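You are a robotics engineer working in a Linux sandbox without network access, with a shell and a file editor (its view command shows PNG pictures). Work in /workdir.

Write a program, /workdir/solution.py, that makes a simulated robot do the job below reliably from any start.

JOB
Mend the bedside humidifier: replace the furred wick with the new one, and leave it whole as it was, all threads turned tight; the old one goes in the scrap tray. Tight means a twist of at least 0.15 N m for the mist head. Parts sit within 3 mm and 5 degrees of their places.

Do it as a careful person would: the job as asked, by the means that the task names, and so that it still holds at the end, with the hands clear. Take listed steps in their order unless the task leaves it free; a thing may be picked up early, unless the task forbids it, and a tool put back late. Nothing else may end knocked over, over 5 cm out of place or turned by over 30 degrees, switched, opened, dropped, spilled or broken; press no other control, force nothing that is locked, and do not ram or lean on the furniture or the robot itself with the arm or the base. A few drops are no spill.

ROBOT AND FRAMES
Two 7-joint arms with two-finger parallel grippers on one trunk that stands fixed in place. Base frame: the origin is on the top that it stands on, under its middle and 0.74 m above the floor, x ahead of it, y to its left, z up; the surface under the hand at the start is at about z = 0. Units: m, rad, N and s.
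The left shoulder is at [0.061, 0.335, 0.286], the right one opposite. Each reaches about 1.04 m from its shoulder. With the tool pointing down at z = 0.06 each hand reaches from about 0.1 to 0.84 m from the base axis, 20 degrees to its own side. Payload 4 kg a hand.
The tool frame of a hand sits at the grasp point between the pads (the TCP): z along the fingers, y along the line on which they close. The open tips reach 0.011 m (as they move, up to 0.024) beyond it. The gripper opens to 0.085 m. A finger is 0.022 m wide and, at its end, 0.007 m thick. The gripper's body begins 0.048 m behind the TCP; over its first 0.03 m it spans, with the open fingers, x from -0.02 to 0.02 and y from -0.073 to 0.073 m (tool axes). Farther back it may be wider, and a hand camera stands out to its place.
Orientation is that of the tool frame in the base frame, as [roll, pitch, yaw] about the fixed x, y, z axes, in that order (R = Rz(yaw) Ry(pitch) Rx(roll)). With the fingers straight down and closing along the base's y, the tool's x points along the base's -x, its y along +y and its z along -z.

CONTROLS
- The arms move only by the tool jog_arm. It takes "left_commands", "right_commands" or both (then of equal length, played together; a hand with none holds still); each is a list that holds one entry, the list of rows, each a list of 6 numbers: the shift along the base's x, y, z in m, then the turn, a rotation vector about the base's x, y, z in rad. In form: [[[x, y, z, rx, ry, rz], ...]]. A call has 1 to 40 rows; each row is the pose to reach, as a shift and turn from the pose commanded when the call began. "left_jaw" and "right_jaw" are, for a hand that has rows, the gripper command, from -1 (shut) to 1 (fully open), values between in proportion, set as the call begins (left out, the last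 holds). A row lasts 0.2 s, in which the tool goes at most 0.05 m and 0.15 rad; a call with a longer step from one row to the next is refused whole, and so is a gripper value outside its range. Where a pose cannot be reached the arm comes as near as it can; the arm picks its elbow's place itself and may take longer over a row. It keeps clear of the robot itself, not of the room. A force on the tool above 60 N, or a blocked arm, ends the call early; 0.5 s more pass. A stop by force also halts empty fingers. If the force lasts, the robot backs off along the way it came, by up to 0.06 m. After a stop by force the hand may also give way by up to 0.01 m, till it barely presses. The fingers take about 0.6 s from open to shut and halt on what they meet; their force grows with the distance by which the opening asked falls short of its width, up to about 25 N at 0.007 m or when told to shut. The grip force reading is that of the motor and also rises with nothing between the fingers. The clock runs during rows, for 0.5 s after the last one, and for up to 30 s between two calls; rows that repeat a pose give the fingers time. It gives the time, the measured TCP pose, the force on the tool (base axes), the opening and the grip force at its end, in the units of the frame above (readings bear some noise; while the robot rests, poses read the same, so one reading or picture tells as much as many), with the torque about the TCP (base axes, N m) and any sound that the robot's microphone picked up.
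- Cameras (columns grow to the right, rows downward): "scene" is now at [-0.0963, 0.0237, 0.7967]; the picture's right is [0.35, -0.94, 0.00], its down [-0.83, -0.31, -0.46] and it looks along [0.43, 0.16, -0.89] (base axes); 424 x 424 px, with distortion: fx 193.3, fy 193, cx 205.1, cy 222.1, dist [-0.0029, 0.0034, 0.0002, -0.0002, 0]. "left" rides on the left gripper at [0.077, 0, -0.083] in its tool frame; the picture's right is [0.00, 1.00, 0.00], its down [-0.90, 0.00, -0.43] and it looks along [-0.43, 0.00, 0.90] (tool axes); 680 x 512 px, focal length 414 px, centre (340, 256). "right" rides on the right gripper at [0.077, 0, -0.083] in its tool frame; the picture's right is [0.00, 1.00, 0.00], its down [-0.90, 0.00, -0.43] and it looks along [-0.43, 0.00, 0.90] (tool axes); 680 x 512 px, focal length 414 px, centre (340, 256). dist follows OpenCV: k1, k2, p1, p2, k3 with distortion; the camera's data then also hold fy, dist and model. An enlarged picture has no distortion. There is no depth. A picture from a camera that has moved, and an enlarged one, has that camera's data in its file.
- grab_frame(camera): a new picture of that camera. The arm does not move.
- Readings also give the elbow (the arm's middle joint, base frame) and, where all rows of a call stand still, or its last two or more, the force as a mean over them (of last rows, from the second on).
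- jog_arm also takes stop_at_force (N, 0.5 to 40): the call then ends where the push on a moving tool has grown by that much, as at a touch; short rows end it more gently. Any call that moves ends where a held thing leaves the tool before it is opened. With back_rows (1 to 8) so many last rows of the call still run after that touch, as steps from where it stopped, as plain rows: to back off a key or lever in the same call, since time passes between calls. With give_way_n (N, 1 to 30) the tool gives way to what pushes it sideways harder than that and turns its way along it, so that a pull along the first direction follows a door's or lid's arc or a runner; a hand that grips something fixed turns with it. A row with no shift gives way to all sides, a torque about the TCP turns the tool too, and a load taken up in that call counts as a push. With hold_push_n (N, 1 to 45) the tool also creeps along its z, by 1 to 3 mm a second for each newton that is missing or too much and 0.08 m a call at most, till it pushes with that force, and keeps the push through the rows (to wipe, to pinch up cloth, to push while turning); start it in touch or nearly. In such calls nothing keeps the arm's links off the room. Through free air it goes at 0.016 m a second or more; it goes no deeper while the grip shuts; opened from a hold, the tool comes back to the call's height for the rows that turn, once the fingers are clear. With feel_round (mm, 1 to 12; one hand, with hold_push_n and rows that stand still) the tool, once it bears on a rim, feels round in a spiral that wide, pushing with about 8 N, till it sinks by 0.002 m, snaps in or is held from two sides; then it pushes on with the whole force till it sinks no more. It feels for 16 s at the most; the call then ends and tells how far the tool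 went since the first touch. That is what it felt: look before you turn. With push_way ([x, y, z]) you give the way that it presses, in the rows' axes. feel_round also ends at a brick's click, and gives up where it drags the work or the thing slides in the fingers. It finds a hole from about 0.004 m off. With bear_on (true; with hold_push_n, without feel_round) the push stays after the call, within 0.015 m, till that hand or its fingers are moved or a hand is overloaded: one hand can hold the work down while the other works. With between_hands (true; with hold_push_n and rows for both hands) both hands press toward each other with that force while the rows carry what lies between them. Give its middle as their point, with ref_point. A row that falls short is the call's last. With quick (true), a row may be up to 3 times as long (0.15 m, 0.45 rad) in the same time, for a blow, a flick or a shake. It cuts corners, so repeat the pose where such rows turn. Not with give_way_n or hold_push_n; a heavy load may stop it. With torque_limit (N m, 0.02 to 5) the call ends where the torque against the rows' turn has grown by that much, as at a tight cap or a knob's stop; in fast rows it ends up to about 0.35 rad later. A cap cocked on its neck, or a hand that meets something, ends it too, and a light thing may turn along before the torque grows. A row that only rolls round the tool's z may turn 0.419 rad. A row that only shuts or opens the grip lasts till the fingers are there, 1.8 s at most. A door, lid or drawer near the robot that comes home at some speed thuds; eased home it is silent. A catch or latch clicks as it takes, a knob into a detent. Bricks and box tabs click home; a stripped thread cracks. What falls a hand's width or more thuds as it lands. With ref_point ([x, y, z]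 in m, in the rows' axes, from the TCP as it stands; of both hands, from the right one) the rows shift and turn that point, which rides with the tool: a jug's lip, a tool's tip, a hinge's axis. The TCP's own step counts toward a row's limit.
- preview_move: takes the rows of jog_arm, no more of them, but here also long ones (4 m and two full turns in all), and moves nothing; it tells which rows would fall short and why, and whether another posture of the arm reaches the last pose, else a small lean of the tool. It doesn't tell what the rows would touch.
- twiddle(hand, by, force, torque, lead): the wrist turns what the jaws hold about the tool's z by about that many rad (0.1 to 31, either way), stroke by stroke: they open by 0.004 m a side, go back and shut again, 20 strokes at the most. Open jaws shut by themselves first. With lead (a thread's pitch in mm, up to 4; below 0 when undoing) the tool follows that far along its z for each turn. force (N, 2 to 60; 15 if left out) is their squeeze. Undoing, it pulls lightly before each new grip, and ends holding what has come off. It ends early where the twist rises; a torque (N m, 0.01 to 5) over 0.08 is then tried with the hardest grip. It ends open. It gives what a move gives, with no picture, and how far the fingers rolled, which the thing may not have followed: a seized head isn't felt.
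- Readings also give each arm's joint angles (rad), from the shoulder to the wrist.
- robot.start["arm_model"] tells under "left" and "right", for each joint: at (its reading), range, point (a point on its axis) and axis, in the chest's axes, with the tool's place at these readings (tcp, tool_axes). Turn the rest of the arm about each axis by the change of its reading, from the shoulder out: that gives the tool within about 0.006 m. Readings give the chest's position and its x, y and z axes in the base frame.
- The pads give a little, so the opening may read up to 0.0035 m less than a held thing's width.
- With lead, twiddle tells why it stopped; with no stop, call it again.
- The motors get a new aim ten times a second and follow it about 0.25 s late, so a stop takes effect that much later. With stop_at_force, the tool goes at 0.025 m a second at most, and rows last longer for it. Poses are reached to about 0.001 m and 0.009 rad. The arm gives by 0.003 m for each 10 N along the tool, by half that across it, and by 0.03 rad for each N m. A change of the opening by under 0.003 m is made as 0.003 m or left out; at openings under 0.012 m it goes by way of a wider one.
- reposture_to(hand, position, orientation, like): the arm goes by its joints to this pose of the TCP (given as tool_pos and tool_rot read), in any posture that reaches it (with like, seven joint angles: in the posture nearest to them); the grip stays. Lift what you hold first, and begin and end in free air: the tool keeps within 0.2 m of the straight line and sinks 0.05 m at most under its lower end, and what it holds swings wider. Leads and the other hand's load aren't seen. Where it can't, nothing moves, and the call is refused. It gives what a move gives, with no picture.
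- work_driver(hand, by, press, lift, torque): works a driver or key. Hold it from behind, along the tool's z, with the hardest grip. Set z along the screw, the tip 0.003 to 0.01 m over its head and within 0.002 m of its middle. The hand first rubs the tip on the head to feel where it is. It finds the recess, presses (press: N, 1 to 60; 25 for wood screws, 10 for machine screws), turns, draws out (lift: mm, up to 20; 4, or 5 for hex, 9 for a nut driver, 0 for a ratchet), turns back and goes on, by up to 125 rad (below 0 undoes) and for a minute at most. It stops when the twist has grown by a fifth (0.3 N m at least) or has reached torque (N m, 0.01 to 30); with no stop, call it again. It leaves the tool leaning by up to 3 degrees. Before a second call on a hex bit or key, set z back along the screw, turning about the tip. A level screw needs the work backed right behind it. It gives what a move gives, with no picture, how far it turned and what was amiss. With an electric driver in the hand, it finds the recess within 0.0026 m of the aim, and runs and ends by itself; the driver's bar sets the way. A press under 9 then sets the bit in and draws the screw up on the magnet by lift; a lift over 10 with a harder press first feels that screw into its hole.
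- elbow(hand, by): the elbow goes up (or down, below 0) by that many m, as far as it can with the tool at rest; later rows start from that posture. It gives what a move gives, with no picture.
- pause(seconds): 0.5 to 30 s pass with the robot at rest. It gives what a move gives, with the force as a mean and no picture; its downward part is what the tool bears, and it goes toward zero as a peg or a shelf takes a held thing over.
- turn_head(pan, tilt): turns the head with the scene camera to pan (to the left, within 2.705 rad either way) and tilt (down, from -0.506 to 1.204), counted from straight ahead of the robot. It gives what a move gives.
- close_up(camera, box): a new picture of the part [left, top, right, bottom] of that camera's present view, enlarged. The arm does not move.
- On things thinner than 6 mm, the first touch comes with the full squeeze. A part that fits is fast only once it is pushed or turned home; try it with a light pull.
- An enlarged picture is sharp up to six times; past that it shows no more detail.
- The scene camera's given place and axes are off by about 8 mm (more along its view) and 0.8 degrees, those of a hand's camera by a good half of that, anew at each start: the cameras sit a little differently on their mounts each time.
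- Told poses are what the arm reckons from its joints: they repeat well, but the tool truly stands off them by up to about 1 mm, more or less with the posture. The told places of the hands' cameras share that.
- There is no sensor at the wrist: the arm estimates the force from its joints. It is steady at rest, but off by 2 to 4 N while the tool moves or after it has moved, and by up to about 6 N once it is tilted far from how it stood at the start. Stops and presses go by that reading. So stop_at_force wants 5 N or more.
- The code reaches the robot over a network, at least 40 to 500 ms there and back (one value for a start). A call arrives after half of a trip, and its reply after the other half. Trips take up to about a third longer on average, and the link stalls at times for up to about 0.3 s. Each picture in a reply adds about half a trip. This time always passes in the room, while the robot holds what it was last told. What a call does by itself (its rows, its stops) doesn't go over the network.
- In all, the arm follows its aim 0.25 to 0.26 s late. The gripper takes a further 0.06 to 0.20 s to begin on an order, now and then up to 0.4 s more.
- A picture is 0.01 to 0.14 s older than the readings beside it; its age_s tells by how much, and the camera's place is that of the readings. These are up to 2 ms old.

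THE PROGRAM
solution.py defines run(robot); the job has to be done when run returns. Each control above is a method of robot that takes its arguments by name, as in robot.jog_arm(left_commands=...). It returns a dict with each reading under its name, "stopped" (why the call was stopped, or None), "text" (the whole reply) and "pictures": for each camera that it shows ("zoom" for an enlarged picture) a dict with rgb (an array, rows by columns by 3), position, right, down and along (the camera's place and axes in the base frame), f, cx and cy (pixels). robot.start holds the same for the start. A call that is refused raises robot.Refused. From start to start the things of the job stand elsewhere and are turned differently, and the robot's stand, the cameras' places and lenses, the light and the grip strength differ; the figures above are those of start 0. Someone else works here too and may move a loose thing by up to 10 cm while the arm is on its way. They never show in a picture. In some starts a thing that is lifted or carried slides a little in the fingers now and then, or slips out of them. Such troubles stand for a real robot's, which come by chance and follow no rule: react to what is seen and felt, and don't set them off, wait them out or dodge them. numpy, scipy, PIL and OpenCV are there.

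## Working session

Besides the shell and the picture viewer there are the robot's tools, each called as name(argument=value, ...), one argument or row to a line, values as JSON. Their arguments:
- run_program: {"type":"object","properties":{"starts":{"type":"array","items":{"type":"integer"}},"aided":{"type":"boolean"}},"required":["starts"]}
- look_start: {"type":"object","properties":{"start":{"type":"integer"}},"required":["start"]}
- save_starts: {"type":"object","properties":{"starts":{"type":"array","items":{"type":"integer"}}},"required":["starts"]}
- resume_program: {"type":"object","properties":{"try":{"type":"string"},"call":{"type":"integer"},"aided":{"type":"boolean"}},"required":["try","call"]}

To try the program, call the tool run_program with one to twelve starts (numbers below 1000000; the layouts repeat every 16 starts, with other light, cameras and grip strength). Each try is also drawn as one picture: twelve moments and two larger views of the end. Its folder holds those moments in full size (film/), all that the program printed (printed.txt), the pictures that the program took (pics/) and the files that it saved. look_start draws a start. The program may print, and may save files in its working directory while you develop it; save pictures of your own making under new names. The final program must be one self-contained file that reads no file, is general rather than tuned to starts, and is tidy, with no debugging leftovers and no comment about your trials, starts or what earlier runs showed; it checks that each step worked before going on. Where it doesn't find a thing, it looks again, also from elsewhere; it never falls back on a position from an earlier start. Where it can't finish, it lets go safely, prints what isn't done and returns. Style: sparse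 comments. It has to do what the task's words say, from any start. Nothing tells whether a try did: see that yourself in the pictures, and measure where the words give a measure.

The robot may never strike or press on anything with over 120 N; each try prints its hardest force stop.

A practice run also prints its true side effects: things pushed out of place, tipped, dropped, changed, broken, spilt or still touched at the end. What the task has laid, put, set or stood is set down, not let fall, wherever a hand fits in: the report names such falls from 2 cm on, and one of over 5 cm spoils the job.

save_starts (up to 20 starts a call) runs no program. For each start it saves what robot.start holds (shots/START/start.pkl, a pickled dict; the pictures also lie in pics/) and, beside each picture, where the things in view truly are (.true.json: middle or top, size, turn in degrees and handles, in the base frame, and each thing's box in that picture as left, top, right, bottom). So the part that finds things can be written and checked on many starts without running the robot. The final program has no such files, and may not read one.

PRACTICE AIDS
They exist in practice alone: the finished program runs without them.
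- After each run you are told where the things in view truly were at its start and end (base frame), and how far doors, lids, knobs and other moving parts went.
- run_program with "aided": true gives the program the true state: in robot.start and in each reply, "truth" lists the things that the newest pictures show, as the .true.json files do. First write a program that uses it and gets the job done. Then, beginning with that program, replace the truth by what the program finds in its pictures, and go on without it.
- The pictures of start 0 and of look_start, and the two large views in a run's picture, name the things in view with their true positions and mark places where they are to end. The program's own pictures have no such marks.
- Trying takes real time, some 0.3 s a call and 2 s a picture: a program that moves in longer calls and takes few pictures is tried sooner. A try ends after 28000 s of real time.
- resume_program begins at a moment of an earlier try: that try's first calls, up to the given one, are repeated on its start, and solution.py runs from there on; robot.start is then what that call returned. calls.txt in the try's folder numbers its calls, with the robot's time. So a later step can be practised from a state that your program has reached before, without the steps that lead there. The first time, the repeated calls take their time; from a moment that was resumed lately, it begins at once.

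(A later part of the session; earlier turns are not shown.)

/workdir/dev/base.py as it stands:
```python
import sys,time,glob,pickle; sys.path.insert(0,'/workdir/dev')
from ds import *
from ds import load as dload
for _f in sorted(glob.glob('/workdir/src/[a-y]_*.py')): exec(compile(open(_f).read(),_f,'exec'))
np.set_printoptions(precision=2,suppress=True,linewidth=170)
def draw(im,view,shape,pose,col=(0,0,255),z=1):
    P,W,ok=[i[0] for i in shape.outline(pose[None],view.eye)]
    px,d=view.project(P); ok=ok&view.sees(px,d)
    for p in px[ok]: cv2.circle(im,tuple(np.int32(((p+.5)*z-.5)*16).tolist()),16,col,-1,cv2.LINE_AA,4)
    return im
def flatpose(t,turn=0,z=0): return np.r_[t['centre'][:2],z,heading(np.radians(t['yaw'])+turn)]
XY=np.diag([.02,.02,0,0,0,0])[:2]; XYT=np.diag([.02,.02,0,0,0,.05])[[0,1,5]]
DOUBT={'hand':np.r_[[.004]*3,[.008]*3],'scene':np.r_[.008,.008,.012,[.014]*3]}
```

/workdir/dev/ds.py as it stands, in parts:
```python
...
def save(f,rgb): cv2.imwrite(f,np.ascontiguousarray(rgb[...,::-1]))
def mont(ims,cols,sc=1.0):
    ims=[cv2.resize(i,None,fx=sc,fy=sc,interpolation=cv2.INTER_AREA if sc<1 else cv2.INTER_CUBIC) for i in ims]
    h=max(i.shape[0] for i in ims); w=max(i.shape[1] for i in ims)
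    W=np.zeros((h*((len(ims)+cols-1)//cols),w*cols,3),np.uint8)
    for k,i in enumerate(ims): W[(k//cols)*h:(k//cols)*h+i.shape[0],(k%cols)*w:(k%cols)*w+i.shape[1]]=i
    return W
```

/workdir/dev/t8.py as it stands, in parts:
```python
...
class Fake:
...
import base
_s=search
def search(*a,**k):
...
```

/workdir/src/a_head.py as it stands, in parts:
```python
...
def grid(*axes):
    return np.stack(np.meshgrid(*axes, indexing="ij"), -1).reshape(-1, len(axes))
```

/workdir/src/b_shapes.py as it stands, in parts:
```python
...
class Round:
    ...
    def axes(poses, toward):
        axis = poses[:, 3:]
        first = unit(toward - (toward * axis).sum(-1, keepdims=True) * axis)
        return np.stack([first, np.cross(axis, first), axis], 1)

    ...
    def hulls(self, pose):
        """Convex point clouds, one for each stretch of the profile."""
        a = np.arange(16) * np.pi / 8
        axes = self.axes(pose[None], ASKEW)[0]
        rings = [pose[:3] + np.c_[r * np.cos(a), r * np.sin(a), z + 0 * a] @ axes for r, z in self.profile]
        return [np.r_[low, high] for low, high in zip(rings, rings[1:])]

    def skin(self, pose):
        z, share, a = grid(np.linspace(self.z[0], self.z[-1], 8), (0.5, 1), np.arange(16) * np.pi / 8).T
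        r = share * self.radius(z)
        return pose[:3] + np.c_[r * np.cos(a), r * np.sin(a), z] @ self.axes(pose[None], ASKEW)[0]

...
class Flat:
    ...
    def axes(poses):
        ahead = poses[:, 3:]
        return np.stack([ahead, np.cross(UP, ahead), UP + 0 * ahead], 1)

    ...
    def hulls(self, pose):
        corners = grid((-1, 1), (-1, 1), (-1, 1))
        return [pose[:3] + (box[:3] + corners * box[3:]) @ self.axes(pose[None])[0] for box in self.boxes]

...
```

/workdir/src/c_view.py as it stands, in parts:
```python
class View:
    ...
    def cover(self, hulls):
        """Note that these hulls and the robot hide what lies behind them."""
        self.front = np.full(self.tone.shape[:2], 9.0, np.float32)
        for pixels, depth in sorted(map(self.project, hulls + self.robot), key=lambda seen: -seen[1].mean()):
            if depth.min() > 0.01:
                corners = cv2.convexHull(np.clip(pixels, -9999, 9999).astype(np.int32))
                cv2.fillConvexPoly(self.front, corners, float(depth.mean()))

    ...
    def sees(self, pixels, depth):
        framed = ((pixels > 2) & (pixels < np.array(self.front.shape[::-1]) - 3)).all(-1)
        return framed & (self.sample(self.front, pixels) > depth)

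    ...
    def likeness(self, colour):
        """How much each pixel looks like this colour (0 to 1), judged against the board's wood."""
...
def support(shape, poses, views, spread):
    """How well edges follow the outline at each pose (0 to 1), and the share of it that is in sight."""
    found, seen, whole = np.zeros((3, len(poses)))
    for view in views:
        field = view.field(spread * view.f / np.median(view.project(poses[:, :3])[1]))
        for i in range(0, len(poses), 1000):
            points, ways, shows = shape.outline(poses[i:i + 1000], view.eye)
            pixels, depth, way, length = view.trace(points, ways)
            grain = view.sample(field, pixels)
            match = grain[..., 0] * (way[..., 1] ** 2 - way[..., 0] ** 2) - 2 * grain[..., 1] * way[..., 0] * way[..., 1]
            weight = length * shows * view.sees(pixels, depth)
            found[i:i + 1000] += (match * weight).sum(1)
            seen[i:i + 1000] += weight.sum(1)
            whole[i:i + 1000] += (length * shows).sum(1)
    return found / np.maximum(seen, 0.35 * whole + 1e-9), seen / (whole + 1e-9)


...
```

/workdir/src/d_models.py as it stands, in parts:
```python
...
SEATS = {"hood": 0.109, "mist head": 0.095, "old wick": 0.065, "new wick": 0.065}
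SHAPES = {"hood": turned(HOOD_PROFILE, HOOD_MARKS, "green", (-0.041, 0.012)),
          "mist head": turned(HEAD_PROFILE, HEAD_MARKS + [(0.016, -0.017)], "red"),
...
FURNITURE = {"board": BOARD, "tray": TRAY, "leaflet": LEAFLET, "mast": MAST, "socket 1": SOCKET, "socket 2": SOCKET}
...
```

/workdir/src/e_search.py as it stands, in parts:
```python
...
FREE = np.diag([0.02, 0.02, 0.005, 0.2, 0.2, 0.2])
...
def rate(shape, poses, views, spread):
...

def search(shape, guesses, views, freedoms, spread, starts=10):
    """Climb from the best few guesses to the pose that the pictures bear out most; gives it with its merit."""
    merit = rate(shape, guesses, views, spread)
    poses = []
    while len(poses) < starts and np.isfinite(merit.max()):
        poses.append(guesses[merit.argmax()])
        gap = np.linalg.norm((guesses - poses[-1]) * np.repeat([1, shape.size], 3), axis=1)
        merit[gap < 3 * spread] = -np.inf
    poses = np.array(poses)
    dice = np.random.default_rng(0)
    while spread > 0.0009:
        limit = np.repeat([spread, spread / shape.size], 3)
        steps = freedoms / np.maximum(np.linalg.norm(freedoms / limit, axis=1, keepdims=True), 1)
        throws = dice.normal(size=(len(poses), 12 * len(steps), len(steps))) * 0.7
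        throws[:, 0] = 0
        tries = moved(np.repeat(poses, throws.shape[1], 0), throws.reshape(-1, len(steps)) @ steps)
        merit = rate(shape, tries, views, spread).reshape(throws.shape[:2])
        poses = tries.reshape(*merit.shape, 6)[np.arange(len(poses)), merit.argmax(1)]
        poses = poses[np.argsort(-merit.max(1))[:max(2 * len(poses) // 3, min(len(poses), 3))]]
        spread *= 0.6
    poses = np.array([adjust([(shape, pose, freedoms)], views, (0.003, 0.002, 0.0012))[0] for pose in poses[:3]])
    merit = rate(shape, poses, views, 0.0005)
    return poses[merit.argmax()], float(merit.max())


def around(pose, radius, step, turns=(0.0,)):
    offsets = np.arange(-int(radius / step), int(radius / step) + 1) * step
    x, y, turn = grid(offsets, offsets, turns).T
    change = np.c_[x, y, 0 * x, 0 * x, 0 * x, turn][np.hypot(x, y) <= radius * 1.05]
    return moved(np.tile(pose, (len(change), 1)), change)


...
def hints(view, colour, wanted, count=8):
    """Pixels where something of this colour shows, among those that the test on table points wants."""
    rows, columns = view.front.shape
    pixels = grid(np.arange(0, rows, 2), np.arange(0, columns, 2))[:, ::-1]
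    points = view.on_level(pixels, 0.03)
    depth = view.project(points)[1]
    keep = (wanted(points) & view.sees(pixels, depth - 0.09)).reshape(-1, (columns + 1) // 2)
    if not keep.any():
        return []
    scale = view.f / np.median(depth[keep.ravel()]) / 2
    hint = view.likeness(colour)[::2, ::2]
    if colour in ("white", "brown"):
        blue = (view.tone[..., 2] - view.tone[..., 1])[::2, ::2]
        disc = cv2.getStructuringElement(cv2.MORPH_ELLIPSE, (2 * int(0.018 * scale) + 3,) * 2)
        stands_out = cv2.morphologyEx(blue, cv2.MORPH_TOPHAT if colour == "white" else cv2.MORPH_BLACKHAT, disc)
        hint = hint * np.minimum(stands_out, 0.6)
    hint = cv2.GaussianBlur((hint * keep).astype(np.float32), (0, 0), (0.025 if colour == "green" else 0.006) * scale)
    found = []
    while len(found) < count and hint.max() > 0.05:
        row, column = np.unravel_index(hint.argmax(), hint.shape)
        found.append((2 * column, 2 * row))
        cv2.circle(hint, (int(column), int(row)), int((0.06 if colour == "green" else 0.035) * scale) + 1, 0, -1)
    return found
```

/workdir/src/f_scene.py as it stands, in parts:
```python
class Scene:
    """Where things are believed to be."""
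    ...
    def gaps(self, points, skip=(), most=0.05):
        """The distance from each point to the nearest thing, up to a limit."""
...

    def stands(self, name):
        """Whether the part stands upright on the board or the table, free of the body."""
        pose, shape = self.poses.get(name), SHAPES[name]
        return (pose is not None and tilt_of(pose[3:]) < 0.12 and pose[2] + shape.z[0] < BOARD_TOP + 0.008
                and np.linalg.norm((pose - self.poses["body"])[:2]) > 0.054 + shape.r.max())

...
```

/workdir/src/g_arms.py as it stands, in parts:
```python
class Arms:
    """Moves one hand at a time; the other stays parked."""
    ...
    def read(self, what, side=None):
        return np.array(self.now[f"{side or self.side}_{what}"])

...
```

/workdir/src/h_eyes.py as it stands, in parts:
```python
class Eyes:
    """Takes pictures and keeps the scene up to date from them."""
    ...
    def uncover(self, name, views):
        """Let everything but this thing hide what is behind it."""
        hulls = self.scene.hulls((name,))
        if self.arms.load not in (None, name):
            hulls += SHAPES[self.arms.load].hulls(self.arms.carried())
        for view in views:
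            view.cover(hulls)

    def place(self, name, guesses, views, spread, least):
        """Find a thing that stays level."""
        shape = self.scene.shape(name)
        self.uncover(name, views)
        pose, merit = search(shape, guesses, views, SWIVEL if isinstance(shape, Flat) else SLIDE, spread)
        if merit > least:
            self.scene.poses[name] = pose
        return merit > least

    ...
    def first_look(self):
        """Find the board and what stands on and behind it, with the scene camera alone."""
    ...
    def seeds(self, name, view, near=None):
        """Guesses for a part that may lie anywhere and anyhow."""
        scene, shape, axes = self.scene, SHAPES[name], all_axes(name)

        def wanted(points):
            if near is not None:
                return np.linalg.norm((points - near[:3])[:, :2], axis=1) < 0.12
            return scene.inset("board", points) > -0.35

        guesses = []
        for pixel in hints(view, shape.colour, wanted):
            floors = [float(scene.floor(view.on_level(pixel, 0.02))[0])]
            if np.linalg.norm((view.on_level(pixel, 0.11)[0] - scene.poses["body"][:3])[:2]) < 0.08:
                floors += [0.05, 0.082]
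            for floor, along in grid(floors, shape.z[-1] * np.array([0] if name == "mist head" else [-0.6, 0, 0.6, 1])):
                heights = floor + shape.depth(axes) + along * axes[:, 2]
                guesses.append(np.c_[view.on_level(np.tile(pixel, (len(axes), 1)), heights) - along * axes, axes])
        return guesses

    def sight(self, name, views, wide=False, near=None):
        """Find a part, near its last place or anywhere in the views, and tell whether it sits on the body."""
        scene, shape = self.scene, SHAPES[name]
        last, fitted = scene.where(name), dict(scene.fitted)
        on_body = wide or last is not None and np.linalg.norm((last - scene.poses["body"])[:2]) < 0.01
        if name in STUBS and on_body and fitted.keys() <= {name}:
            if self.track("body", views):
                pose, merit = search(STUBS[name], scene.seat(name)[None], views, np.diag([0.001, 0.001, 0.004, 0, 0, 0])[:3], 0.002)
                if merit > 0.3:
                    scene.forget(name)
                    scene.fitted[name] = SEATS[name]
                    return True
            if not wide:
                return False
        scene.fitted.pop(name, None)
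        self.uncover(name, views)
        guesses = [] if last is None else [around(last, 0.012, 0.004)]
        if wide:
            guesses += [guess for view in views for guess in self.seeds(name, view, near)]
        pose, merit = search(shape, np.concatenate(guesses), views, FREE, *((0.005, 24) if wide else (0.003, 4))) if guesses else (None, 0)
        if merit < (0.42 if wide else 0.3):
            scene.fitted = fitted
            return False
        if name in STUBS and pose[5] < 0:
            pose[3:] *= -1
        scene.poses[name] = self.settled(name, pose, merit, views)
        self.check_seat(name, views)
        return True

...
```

```bash
cd /workdir; ls src; sed -i 's/^_s=search/import base\n_s=search/; s/^N={/base.search=search\nN={/' dev/t8.py; python3 dev/t8.py 0 1 7 9 2 24 11 29
```

```text
a_head.py
b_shapes.py
c_view.py
d_models.py
e_search.py
f_scene.py
g_arms.py
h_eyes.py
0 board=6.3 body=7.5 tray=6.5 leaflet=3.4 new wick=454.3 ['0.90/0.6s', '0.74/0.4s', '0.74/0.3s', '0.98/0.4s', '0.66/0.2s']
    True board=1.1 body=0.7 tray=3.5 leaflet=6.2 new wick=446.2 ['0.93/0.1s', '0.40/0.1s', '0.33/0.1s', '0.39/0.1s', '0.97/0.1s', '0.26/0.2s', '0.69/0.2s', '0.64/0.1s']
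1 board=9.9 body=8.8 tray=10.4 leaflet=12.5 new wick=278.3 ['0.81/0.6s', '0.55/0.4s', '0.77/0.3s', '0.97/0.5s', '0.65/0.2s']
    True board=0.8 body=0.9 tray=3.2 leaflet=2.9 new wick=282.9 ['0.95/0.1s', '0.46/0.1s', '0.46/0.1s', '0.49/0.1s', '0.98/0.1s', '0.29/0.2s', '0.74/0.1s', '0.55/0.1s']
7 board=14.7 body=8.6 tray=23.2 leaflet=16.1 new wick=294.4 ['0.78/0.6s', '0.57/0.4s', '0.70/0.3s', '0.98/0.4s', '0.51/0.2s']
    True board=1.0 body=1.0 tray=1.2 leaflet=9.1 new wick=295.8 ['0.92/0.1s', '0.73/0.1s', '0.66/0.1s', '0.73/0.1s', '0.97/0.2s', '0.14/0.3s', '0.75/0.1s', '0.64/0.1s']
9 board=7.2 body=7.3 tray=9.9 leaflet=10.1 new wick=17.8 ['0.59/0.6s', '0.55/0.3s', '0.74/0.3s', '0.96/0.5s', '0.87/0.2s']
    True board=1.5 body=0.9 tray=2.1 leaflet=2.9 new wick=25.1 ['0.81/0.1s', '0.36/0.1s', '0.23/0.1s', '0.33/0.1s', '0.94/0.1s', '0.26/0.3s', '0.64/0.2s', '0.30/0.1s']
2 board=17.1 body=18.5 tray=17.7 leaflet=21.9 new wick=20.3 ['0.88/0.6s', '0.54/0.4s', '0.75/0.3s', '0.98/0.5s', '0.91/0.2s']
    True board=0.6 body=1.1 tray=2.1 leaflet=6.6 new wick=9.0 ['0.94/0.1s', '0.70/0.1s', '0.67/0.1s', '0.71/0.1s', '0.97/0.1s', '0.67/0.2s', '0.71/0.1s', '0.66/0.1s']
24 board=12.8 body=12.9 tray=12.3 leaflet=12.1 new wick=394.6 ['0.91/0.6s', '0.76/0.4s', '0.76/0.3s', '0.98/0.4s', '0.59/0.2s']
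    True board=1.0 body=0.9 tray=2.0 leaflet=0.4 new wick=388.6 ['0.87/0.1s', '0.52/0.1s', '0.52/0.1s', '0.64/0.1s', '0.96/0.1s', '0.20/0.2s', '0.71/0.1s', '0.64/0.1s']
11 board=3.4 body=3.6 tray=0.6 leaflet=2.4 new wick=406.0 ['0.92/0.6s', '0.66/0.4s', '0.81/0.3s', '0.98/0.5s', '0.66/0.2s']
    True board=0.9 body=0.9 tray=2.3 leaflet=2.5 new wick=392.4 ['0.95/0.1s', '0.77/0.1s', '0.76/0.1s', '0.78/0.1s', '0.94/0.1s', '0.57/0.2s', '0.76/0.2s', '0.66/0.1s']
29 board=3.7 body=3.7 tray=2.3 leaflet=6.4 new wick=273.3 ['0.91/0.6s', '0.68/0.4s', '0.82/0.3s', '0.97/0.5s', '0.45/0.2s']
    True board=1.3 body=1.2 tray=2.1 leaflet=2.7 new wick=287.6 ['0.96/0.1s', '0.80/0.1s', '0.72/0.1s', '0.76/0.1s', '0.98/0.1s', '0.38/0.2s', '0.71/0.1s', '0.69/0.1s']
```

View /workdir/v/a.png

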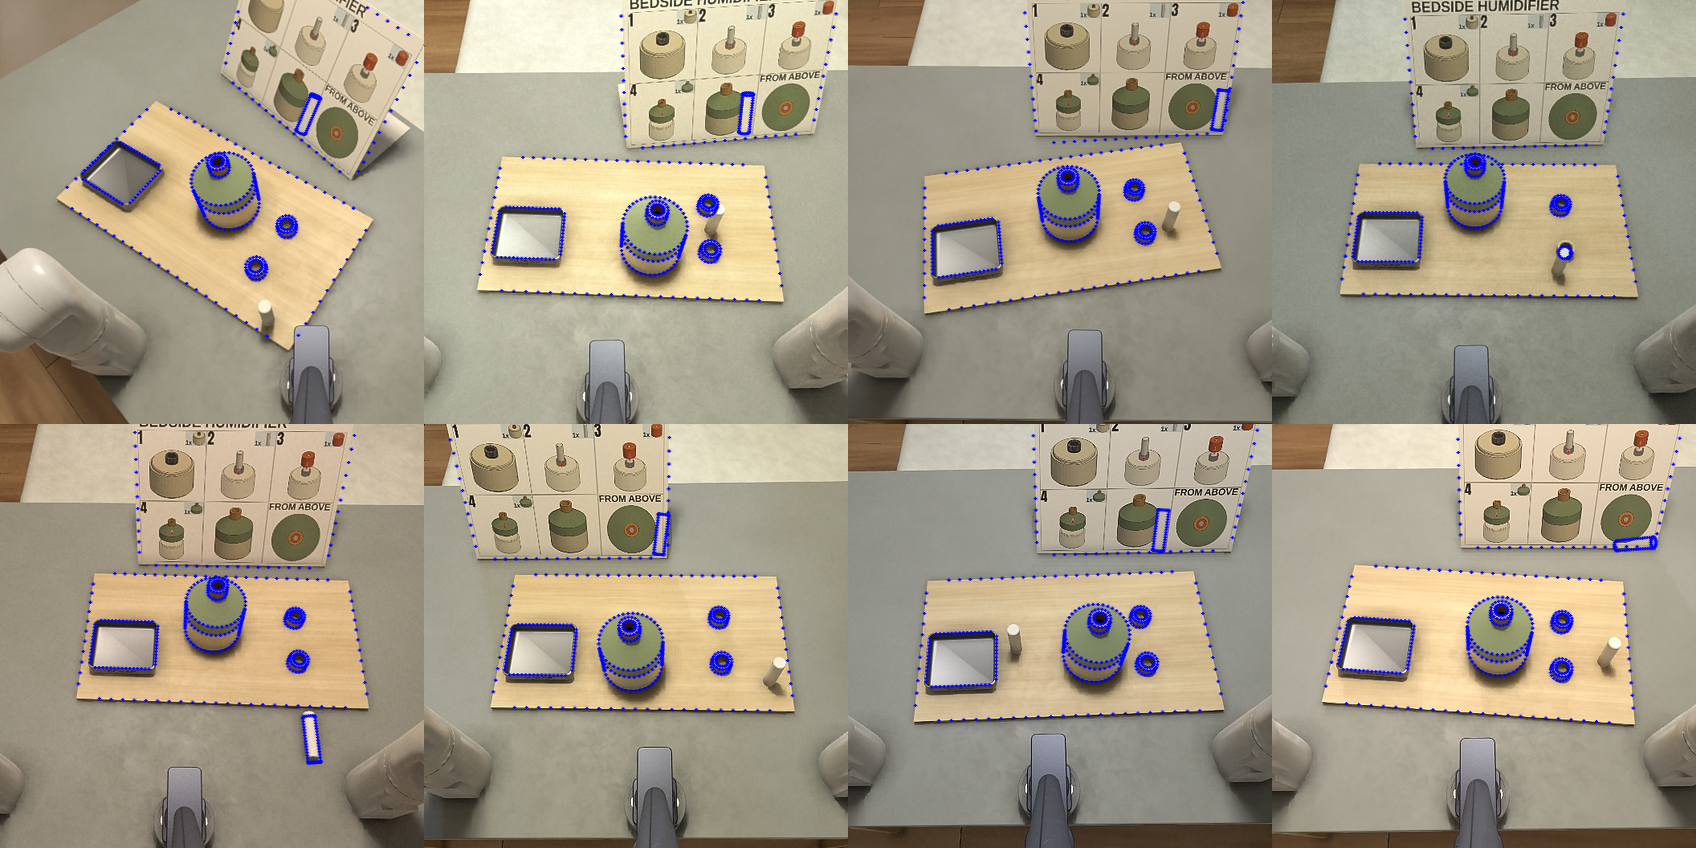

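```bash
cd /workdir; python3 - <<'E'
s=open('src/e_search.py').read()
s=s.replace('def search(shape, guesses, views, freedoms, spread, starts=10):','def search(shape, guesses, views, freedoms, spread, starts=10, doubt=lambda poses: 0):')
s=s.replace('    merit = rate(shape, guesses, views, spread)\n','    merit = rate(shape, guesses, views, spread) - doubt(guesses)\n')
s=s.replace('merit = rate(shape, tries, views, spread).reshape(throws.shape[:2])','merit = (rate(shape, tries, views, spread) - doubt(tries)).reshape(throws.shape[:2])')
s=s.replace('    merit = rate(shape, poses, views, 0.0005)\n','    merit = rate(shape, poses, views, 0.0005) - doubt(poses)\n')
s=s.replace('''    keep = (wanted(points) & view.sees(pixels, depth - 0.09)).reshape(-1, (columns + 1) // 2)
''','''    keep = (wanted(points) & view.sees(pixels, depth)).reshape(-1, (columns + 1) // 2)
''')
open('src/e_search.py','w').write(s)
s=open('src/c_view.py').read()
s=s.replace('np.maximum(seen, 0.35 * whole + 1e-9)','(np.maximum(seen, 0.35 * whole) + 0.015)')
open('src/c_view.py','w').write(s)
s=open('src/f_scene.py').read()
s=s.replace('''    def stands(self, name):''','''    def doubt(self, name, poses):
        """A penalty for poses that float, reach into other things, or lean."""
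        shape = SHAPES[name]
        gap = self.gaps(shape.corners(poses), (name,), 0.02).min(1)
        lean = np.abs(np.arccos(np.clip(poses[:, 5:], -1, 1)) - RESTS.get(name, (0, np.pi / 2, np.pi))).min(1)
        return np.minimum(25 * np.maximum(np.abs(gap - 0.002) - 0.007, 0), 0.5) + np.clip(0.6 * (lean - 0.08), 0, 0.12)

    def stands(self, name):''')
open('src/f_scene.py','w').write(s)
s=open('src/b_shapes.py').read()
s=s.replace('''    def skin(self, pose):''','''    def corners(self, poses):
        i, a = grid(np.arange(len(self.r)), np.arange(8) * np.pi / 4).T
        r, z = self.profile[i.astype(int)].T
        return poses[:, None, :3] + np.c_[r * np.cos(a), r * np.sin(a), z] @ self.axes(poses, UP + 0.01 * ASKEW)

    def skin(self, pose):''')
open('src/b_shapes.py','w').write(s)
s=open('src/d_models.py').read()
s=s.replace('''SHAPES = {''','''RESTS = {"hood": (0, 2.2)}
SHAPES = {''')
open('src/d_models.py','w').write(s)
s=open('src/h_eyes.py').read()
s=s.replace('''        guesses = []
        for pixel in hints(view, shape.colour, wanted):
''','''        view.cover([hull for other in ("leaflet", "mast") if other in scene.poses
                    for hull in FURNITURE[other].hulls(scene.poses[other])])
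        guesses = []
        for pixel in hints(view, shape.colour, wanted):
''')
a=s.index('        self.uncover(name, views)\n        guesses = [] if last'); b=s.index('        if merit < (0.42')
s=s[:a]+'''        guesses = [] if last is None else [around(last, 0.012, 0.004)]
        if wide:
            guesses += [guess for view in views for guess in self.seeds(name, view, near)]
        self.uncover(name, views)
        pose, merit = None, 0
        if guesses:
            pose, merit = search(shape, np.concatenate(guesses), views, FREE, *((0.005, 24) if wide else (0.003, 4)),
                                 lambda poses: scene.doubt(name, poses))
'''+s[b:]
open('src/h_eyes.py','w').write(s)
E
python3 dev/t8.py
```

```text
0 board=6.3 body=7.5 tray=6.5 leaflet=3.4 new wick=480.3 ['0.89/0.7s', '0.74/0.4s', '0.73/0.3s', '0.94/0.5s', '0.48/0.3s']
    True board=1.1 body=0.7 tray=3.5 leaflet=6.2 new wick=473.9 ['0.91/0.1s', '0.39/0.1s', '0.32/0.2s', '0.38/0.2s', '0.96/0.1s', '0.45/0.2s', '0.67/0.2s', '0.62/0.1s']
1 board=9.9 body=8.8 tray=10.4 leaflet=12.5 new wick=174.1 ['0.80/0.6s', '0.55/0.4s', '0.75/0.3s', '0.94/0.5s', '0.49/0.3s']
    True board=0.8 body=0.9 tray=3.2 leaflet=2.9 new wick=168.0 ['0.92/0.1s', '0.45/0.1s', '0.44/0.1s', '0.48/0.1s', '0.97/0.1s', '0.31/0.3s', '0.72/0.2s', '0.54/0.2s']
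2 board=17.1 body=18.5 tray=17.7 leaflet=21.9 new wick=13.4 ['0.87/0.7s', '0.53/0.4s', '0.74/0.3s', '0.95/0.5s', '0.52/0.3s']
    True board=0.6 body=1.1 tray=2.1 leaflet=6.6 new wick=1.4 ['0.92/0.1s', '0.68/0.1s', '0.65/0.1s', '0.70/0.1s', '0.96/0.1s', '0.67/0.3s', '0.69/0.2s', '0.64/0.1s']
6 board=7.1 body=6.6 tray=7.4 leaflet=7.8 new wick=6.8 ['0.74/0.7s', '0.53/0.4s', '0.74/0.3s', '0.94/0.5s', '0.68/0.3s']
    True board=1.7 body=0.3 tray=2.6 leaflet=2.4 new wick=2.2 ['0.92/0.1s', '0.68/0.1s', '0.70/0.1s', '0.72/0.1s', '0.92/0.1s', '0.80/0.2s', '0.69/0.2s', '0.58/0.2s']
7 board=14.7 body=8.6 tray=23.2 leaflet=16.5 new wick=8.1 ['0.77/0.7s', '0.57/0.4s', '0.68/0.3s', '0.95/0.5s', '0.70/0.3s']
    True board=1.0 body=1.0 tray=1.2 leaflet=9.7 new wick=0.4 ['0.90/0.1s', '0.71/0.1s', '0.65/0.1s', '0.71/0.1s', '0.96/0.2s', '0.76/0.3s', '0.73/0.2s', '0.62/0.2s']
9 board=7.2 body=7.3 tray=9.9 leaflet=10.1 new wick=5.7 ['0.59/0.7s', '0.54/0.4s', '0.73/0.3s', '0.92/0.5s', '0.69/0.3s']
    True board=1.5 body=0.9 tray=2.1 leaflet=2.9 new wick=1.5 ['0.79/0.1s', '0.35/0.1s', '0.22/0.1s', '0.32/0.1s', '0.93/0.2s', '0.74/0.3s', '0.60/0.2s', '0.59/0.2s']
11 board=3.4 body=3.6 tray=0.6 leaflet=2.4 new wick=1.2 ['0.92/0.7s', '0.65/0.4s', '0.79/0.3s', '0.95/0.5s', '0.71/0.3s']
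    True board=0.9 body=0.9 tray=2.3 leaflet=2.5 new wick=1.0 ['0.93/0.1s', '0.76/0.1s', '0.74/0.1s', '0.76/0.1s', '0.97/0.1s', '0.79/0.3s', '0.74/0.2s', '0.62/0.2s']
14 board=22.2 body=15.3 tray=25.2 leaflet=24.3 new wick=15.1 ['0.93/0.7s', '0.75/0.4s', '0.66/0.3s', '0.94/0.5s', '0.66/0.3s']
    True board=0.3 body=0.4 tray=2.0 leaflet=9.8 new wick=1.2 ['0.84/0.1s', '0.33/0.2s', '0.27/0.1s', '0.31/0.1s', '0.96/0.2s', '0.79/0.3s', '0.64/0.2s', '0.62/0.2s']
15 board=12.6 body=11.9 tray=14.0 leaflet=11.3 new wick=457.3 ['0.82/0.7s', '0.57/0.4s', '0.70/0.3s', '0.88/0.5s', '0.43/0.2s']
    True board=0.1 body=0.9 tray=2.9 leaflet=0.9 new wick=457.7 ['0.92/0.1s', '0.74/0.1s', '0.67/0.1s', '0.70/0.1s', '0.96/0.1s', '0.35/0.2s', '0.70/0.2s', '0.65/0.2s']
21 board=7.8 body=7.1 tray=8.6 leaflet=8.6 new wick=7.8 ['0.83/0.7s', '0.57/0.4s', '0.76/0.3s', '0.94/0.5s', '0.60/0.3s']
    True board=1.1 body=1.0 tray=0.6 leaflet=2.5 new wick=0.7 ['0.84/0.1s', '0.35/0.1s', '0.32/0.1s', '0.37/0.1s', '0.97/0.1s', '0.79/0.3s', '0.72/0.2s', '0.60/0.2s']
24 board=12.8 body=12.9 tray=12.3 leaflet=12.1 new wick=12.3 ['0.90/0.7s', '0.75/0.4s', '0.74/0.6s', '0.95/0.5s', '0.70/0.2s']
    True board=1.0 body=0.9 tray=2.0 leaflet=0.4 new wick=1.3 ['0.85/0.1s', '0.51/0.1s', '0.50/0.1s', '0.62/0.1s', '0.95/0.1s', '0.29/0.3s', '0.69/0.2s', '0.63/0.2s']
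29 board=3.7 body=3.7 tray=2.3 leaflet=6.4 new wick=495.8 ['0.90/0.7s', '0.67/0.4s', '0.80/0.3s', '0.94/0.5s', '0.44/0.3s']
    True board=1.3 body=1.2 tray=2.1 leaflet=2.7 new wick=490.9 ['0.94/0.1s', '0.78/0.1s', '0.70/0.2s', '0.74/0.2s', '0.97/0.2s', '0.47/0.3s', '0.71/0.2s', '0.67/0.2s']
```

```bash
cd /workdir; cat > dev/t9.py <<'E'
exec(open('dev/t8.py').read().split('ims=[]')[0])
ims=[]
for n in [int(a) for a in sys.argv[1:]]:
    LOG=[]; r=Fake(n); sc=Scene(); arms=Arms(r,sc); ey=Eyes(r,sc,arms); T=r.D[-1]['truth']
    H=[]; _h=base.hints if not hasattr(base,'_h') else base._h; base._h=_h
    base.hints=lambda v,*a,**k:(H.append((_h(v,*a,**k),v.front.copy())),H[-1][0])[1]
    ov=ey.first_look(); im=r.D[2]['pic']['rgb'].copy(); im[H[0][1]<8]//=2
    for i,p in enumerate(H[0][0]): cv2.circle(im,tuple(map(int,p)),6,(255,0,0)); cv2.putText(im,str(i),tuple(map(int,p)),0,.5,(255,0,255))
    ov.cover([]); draw(im,ov,SHAPES['new wick'],sc.poses['new wick']); ims+= [im,np.uint8(ov.likeness('white')[...,None]*[255,255,255])]
save('v/a.png',mont(ims,4))
E
python3 dev/t9.py 0 1 15 29
```

```text
(no output)
```

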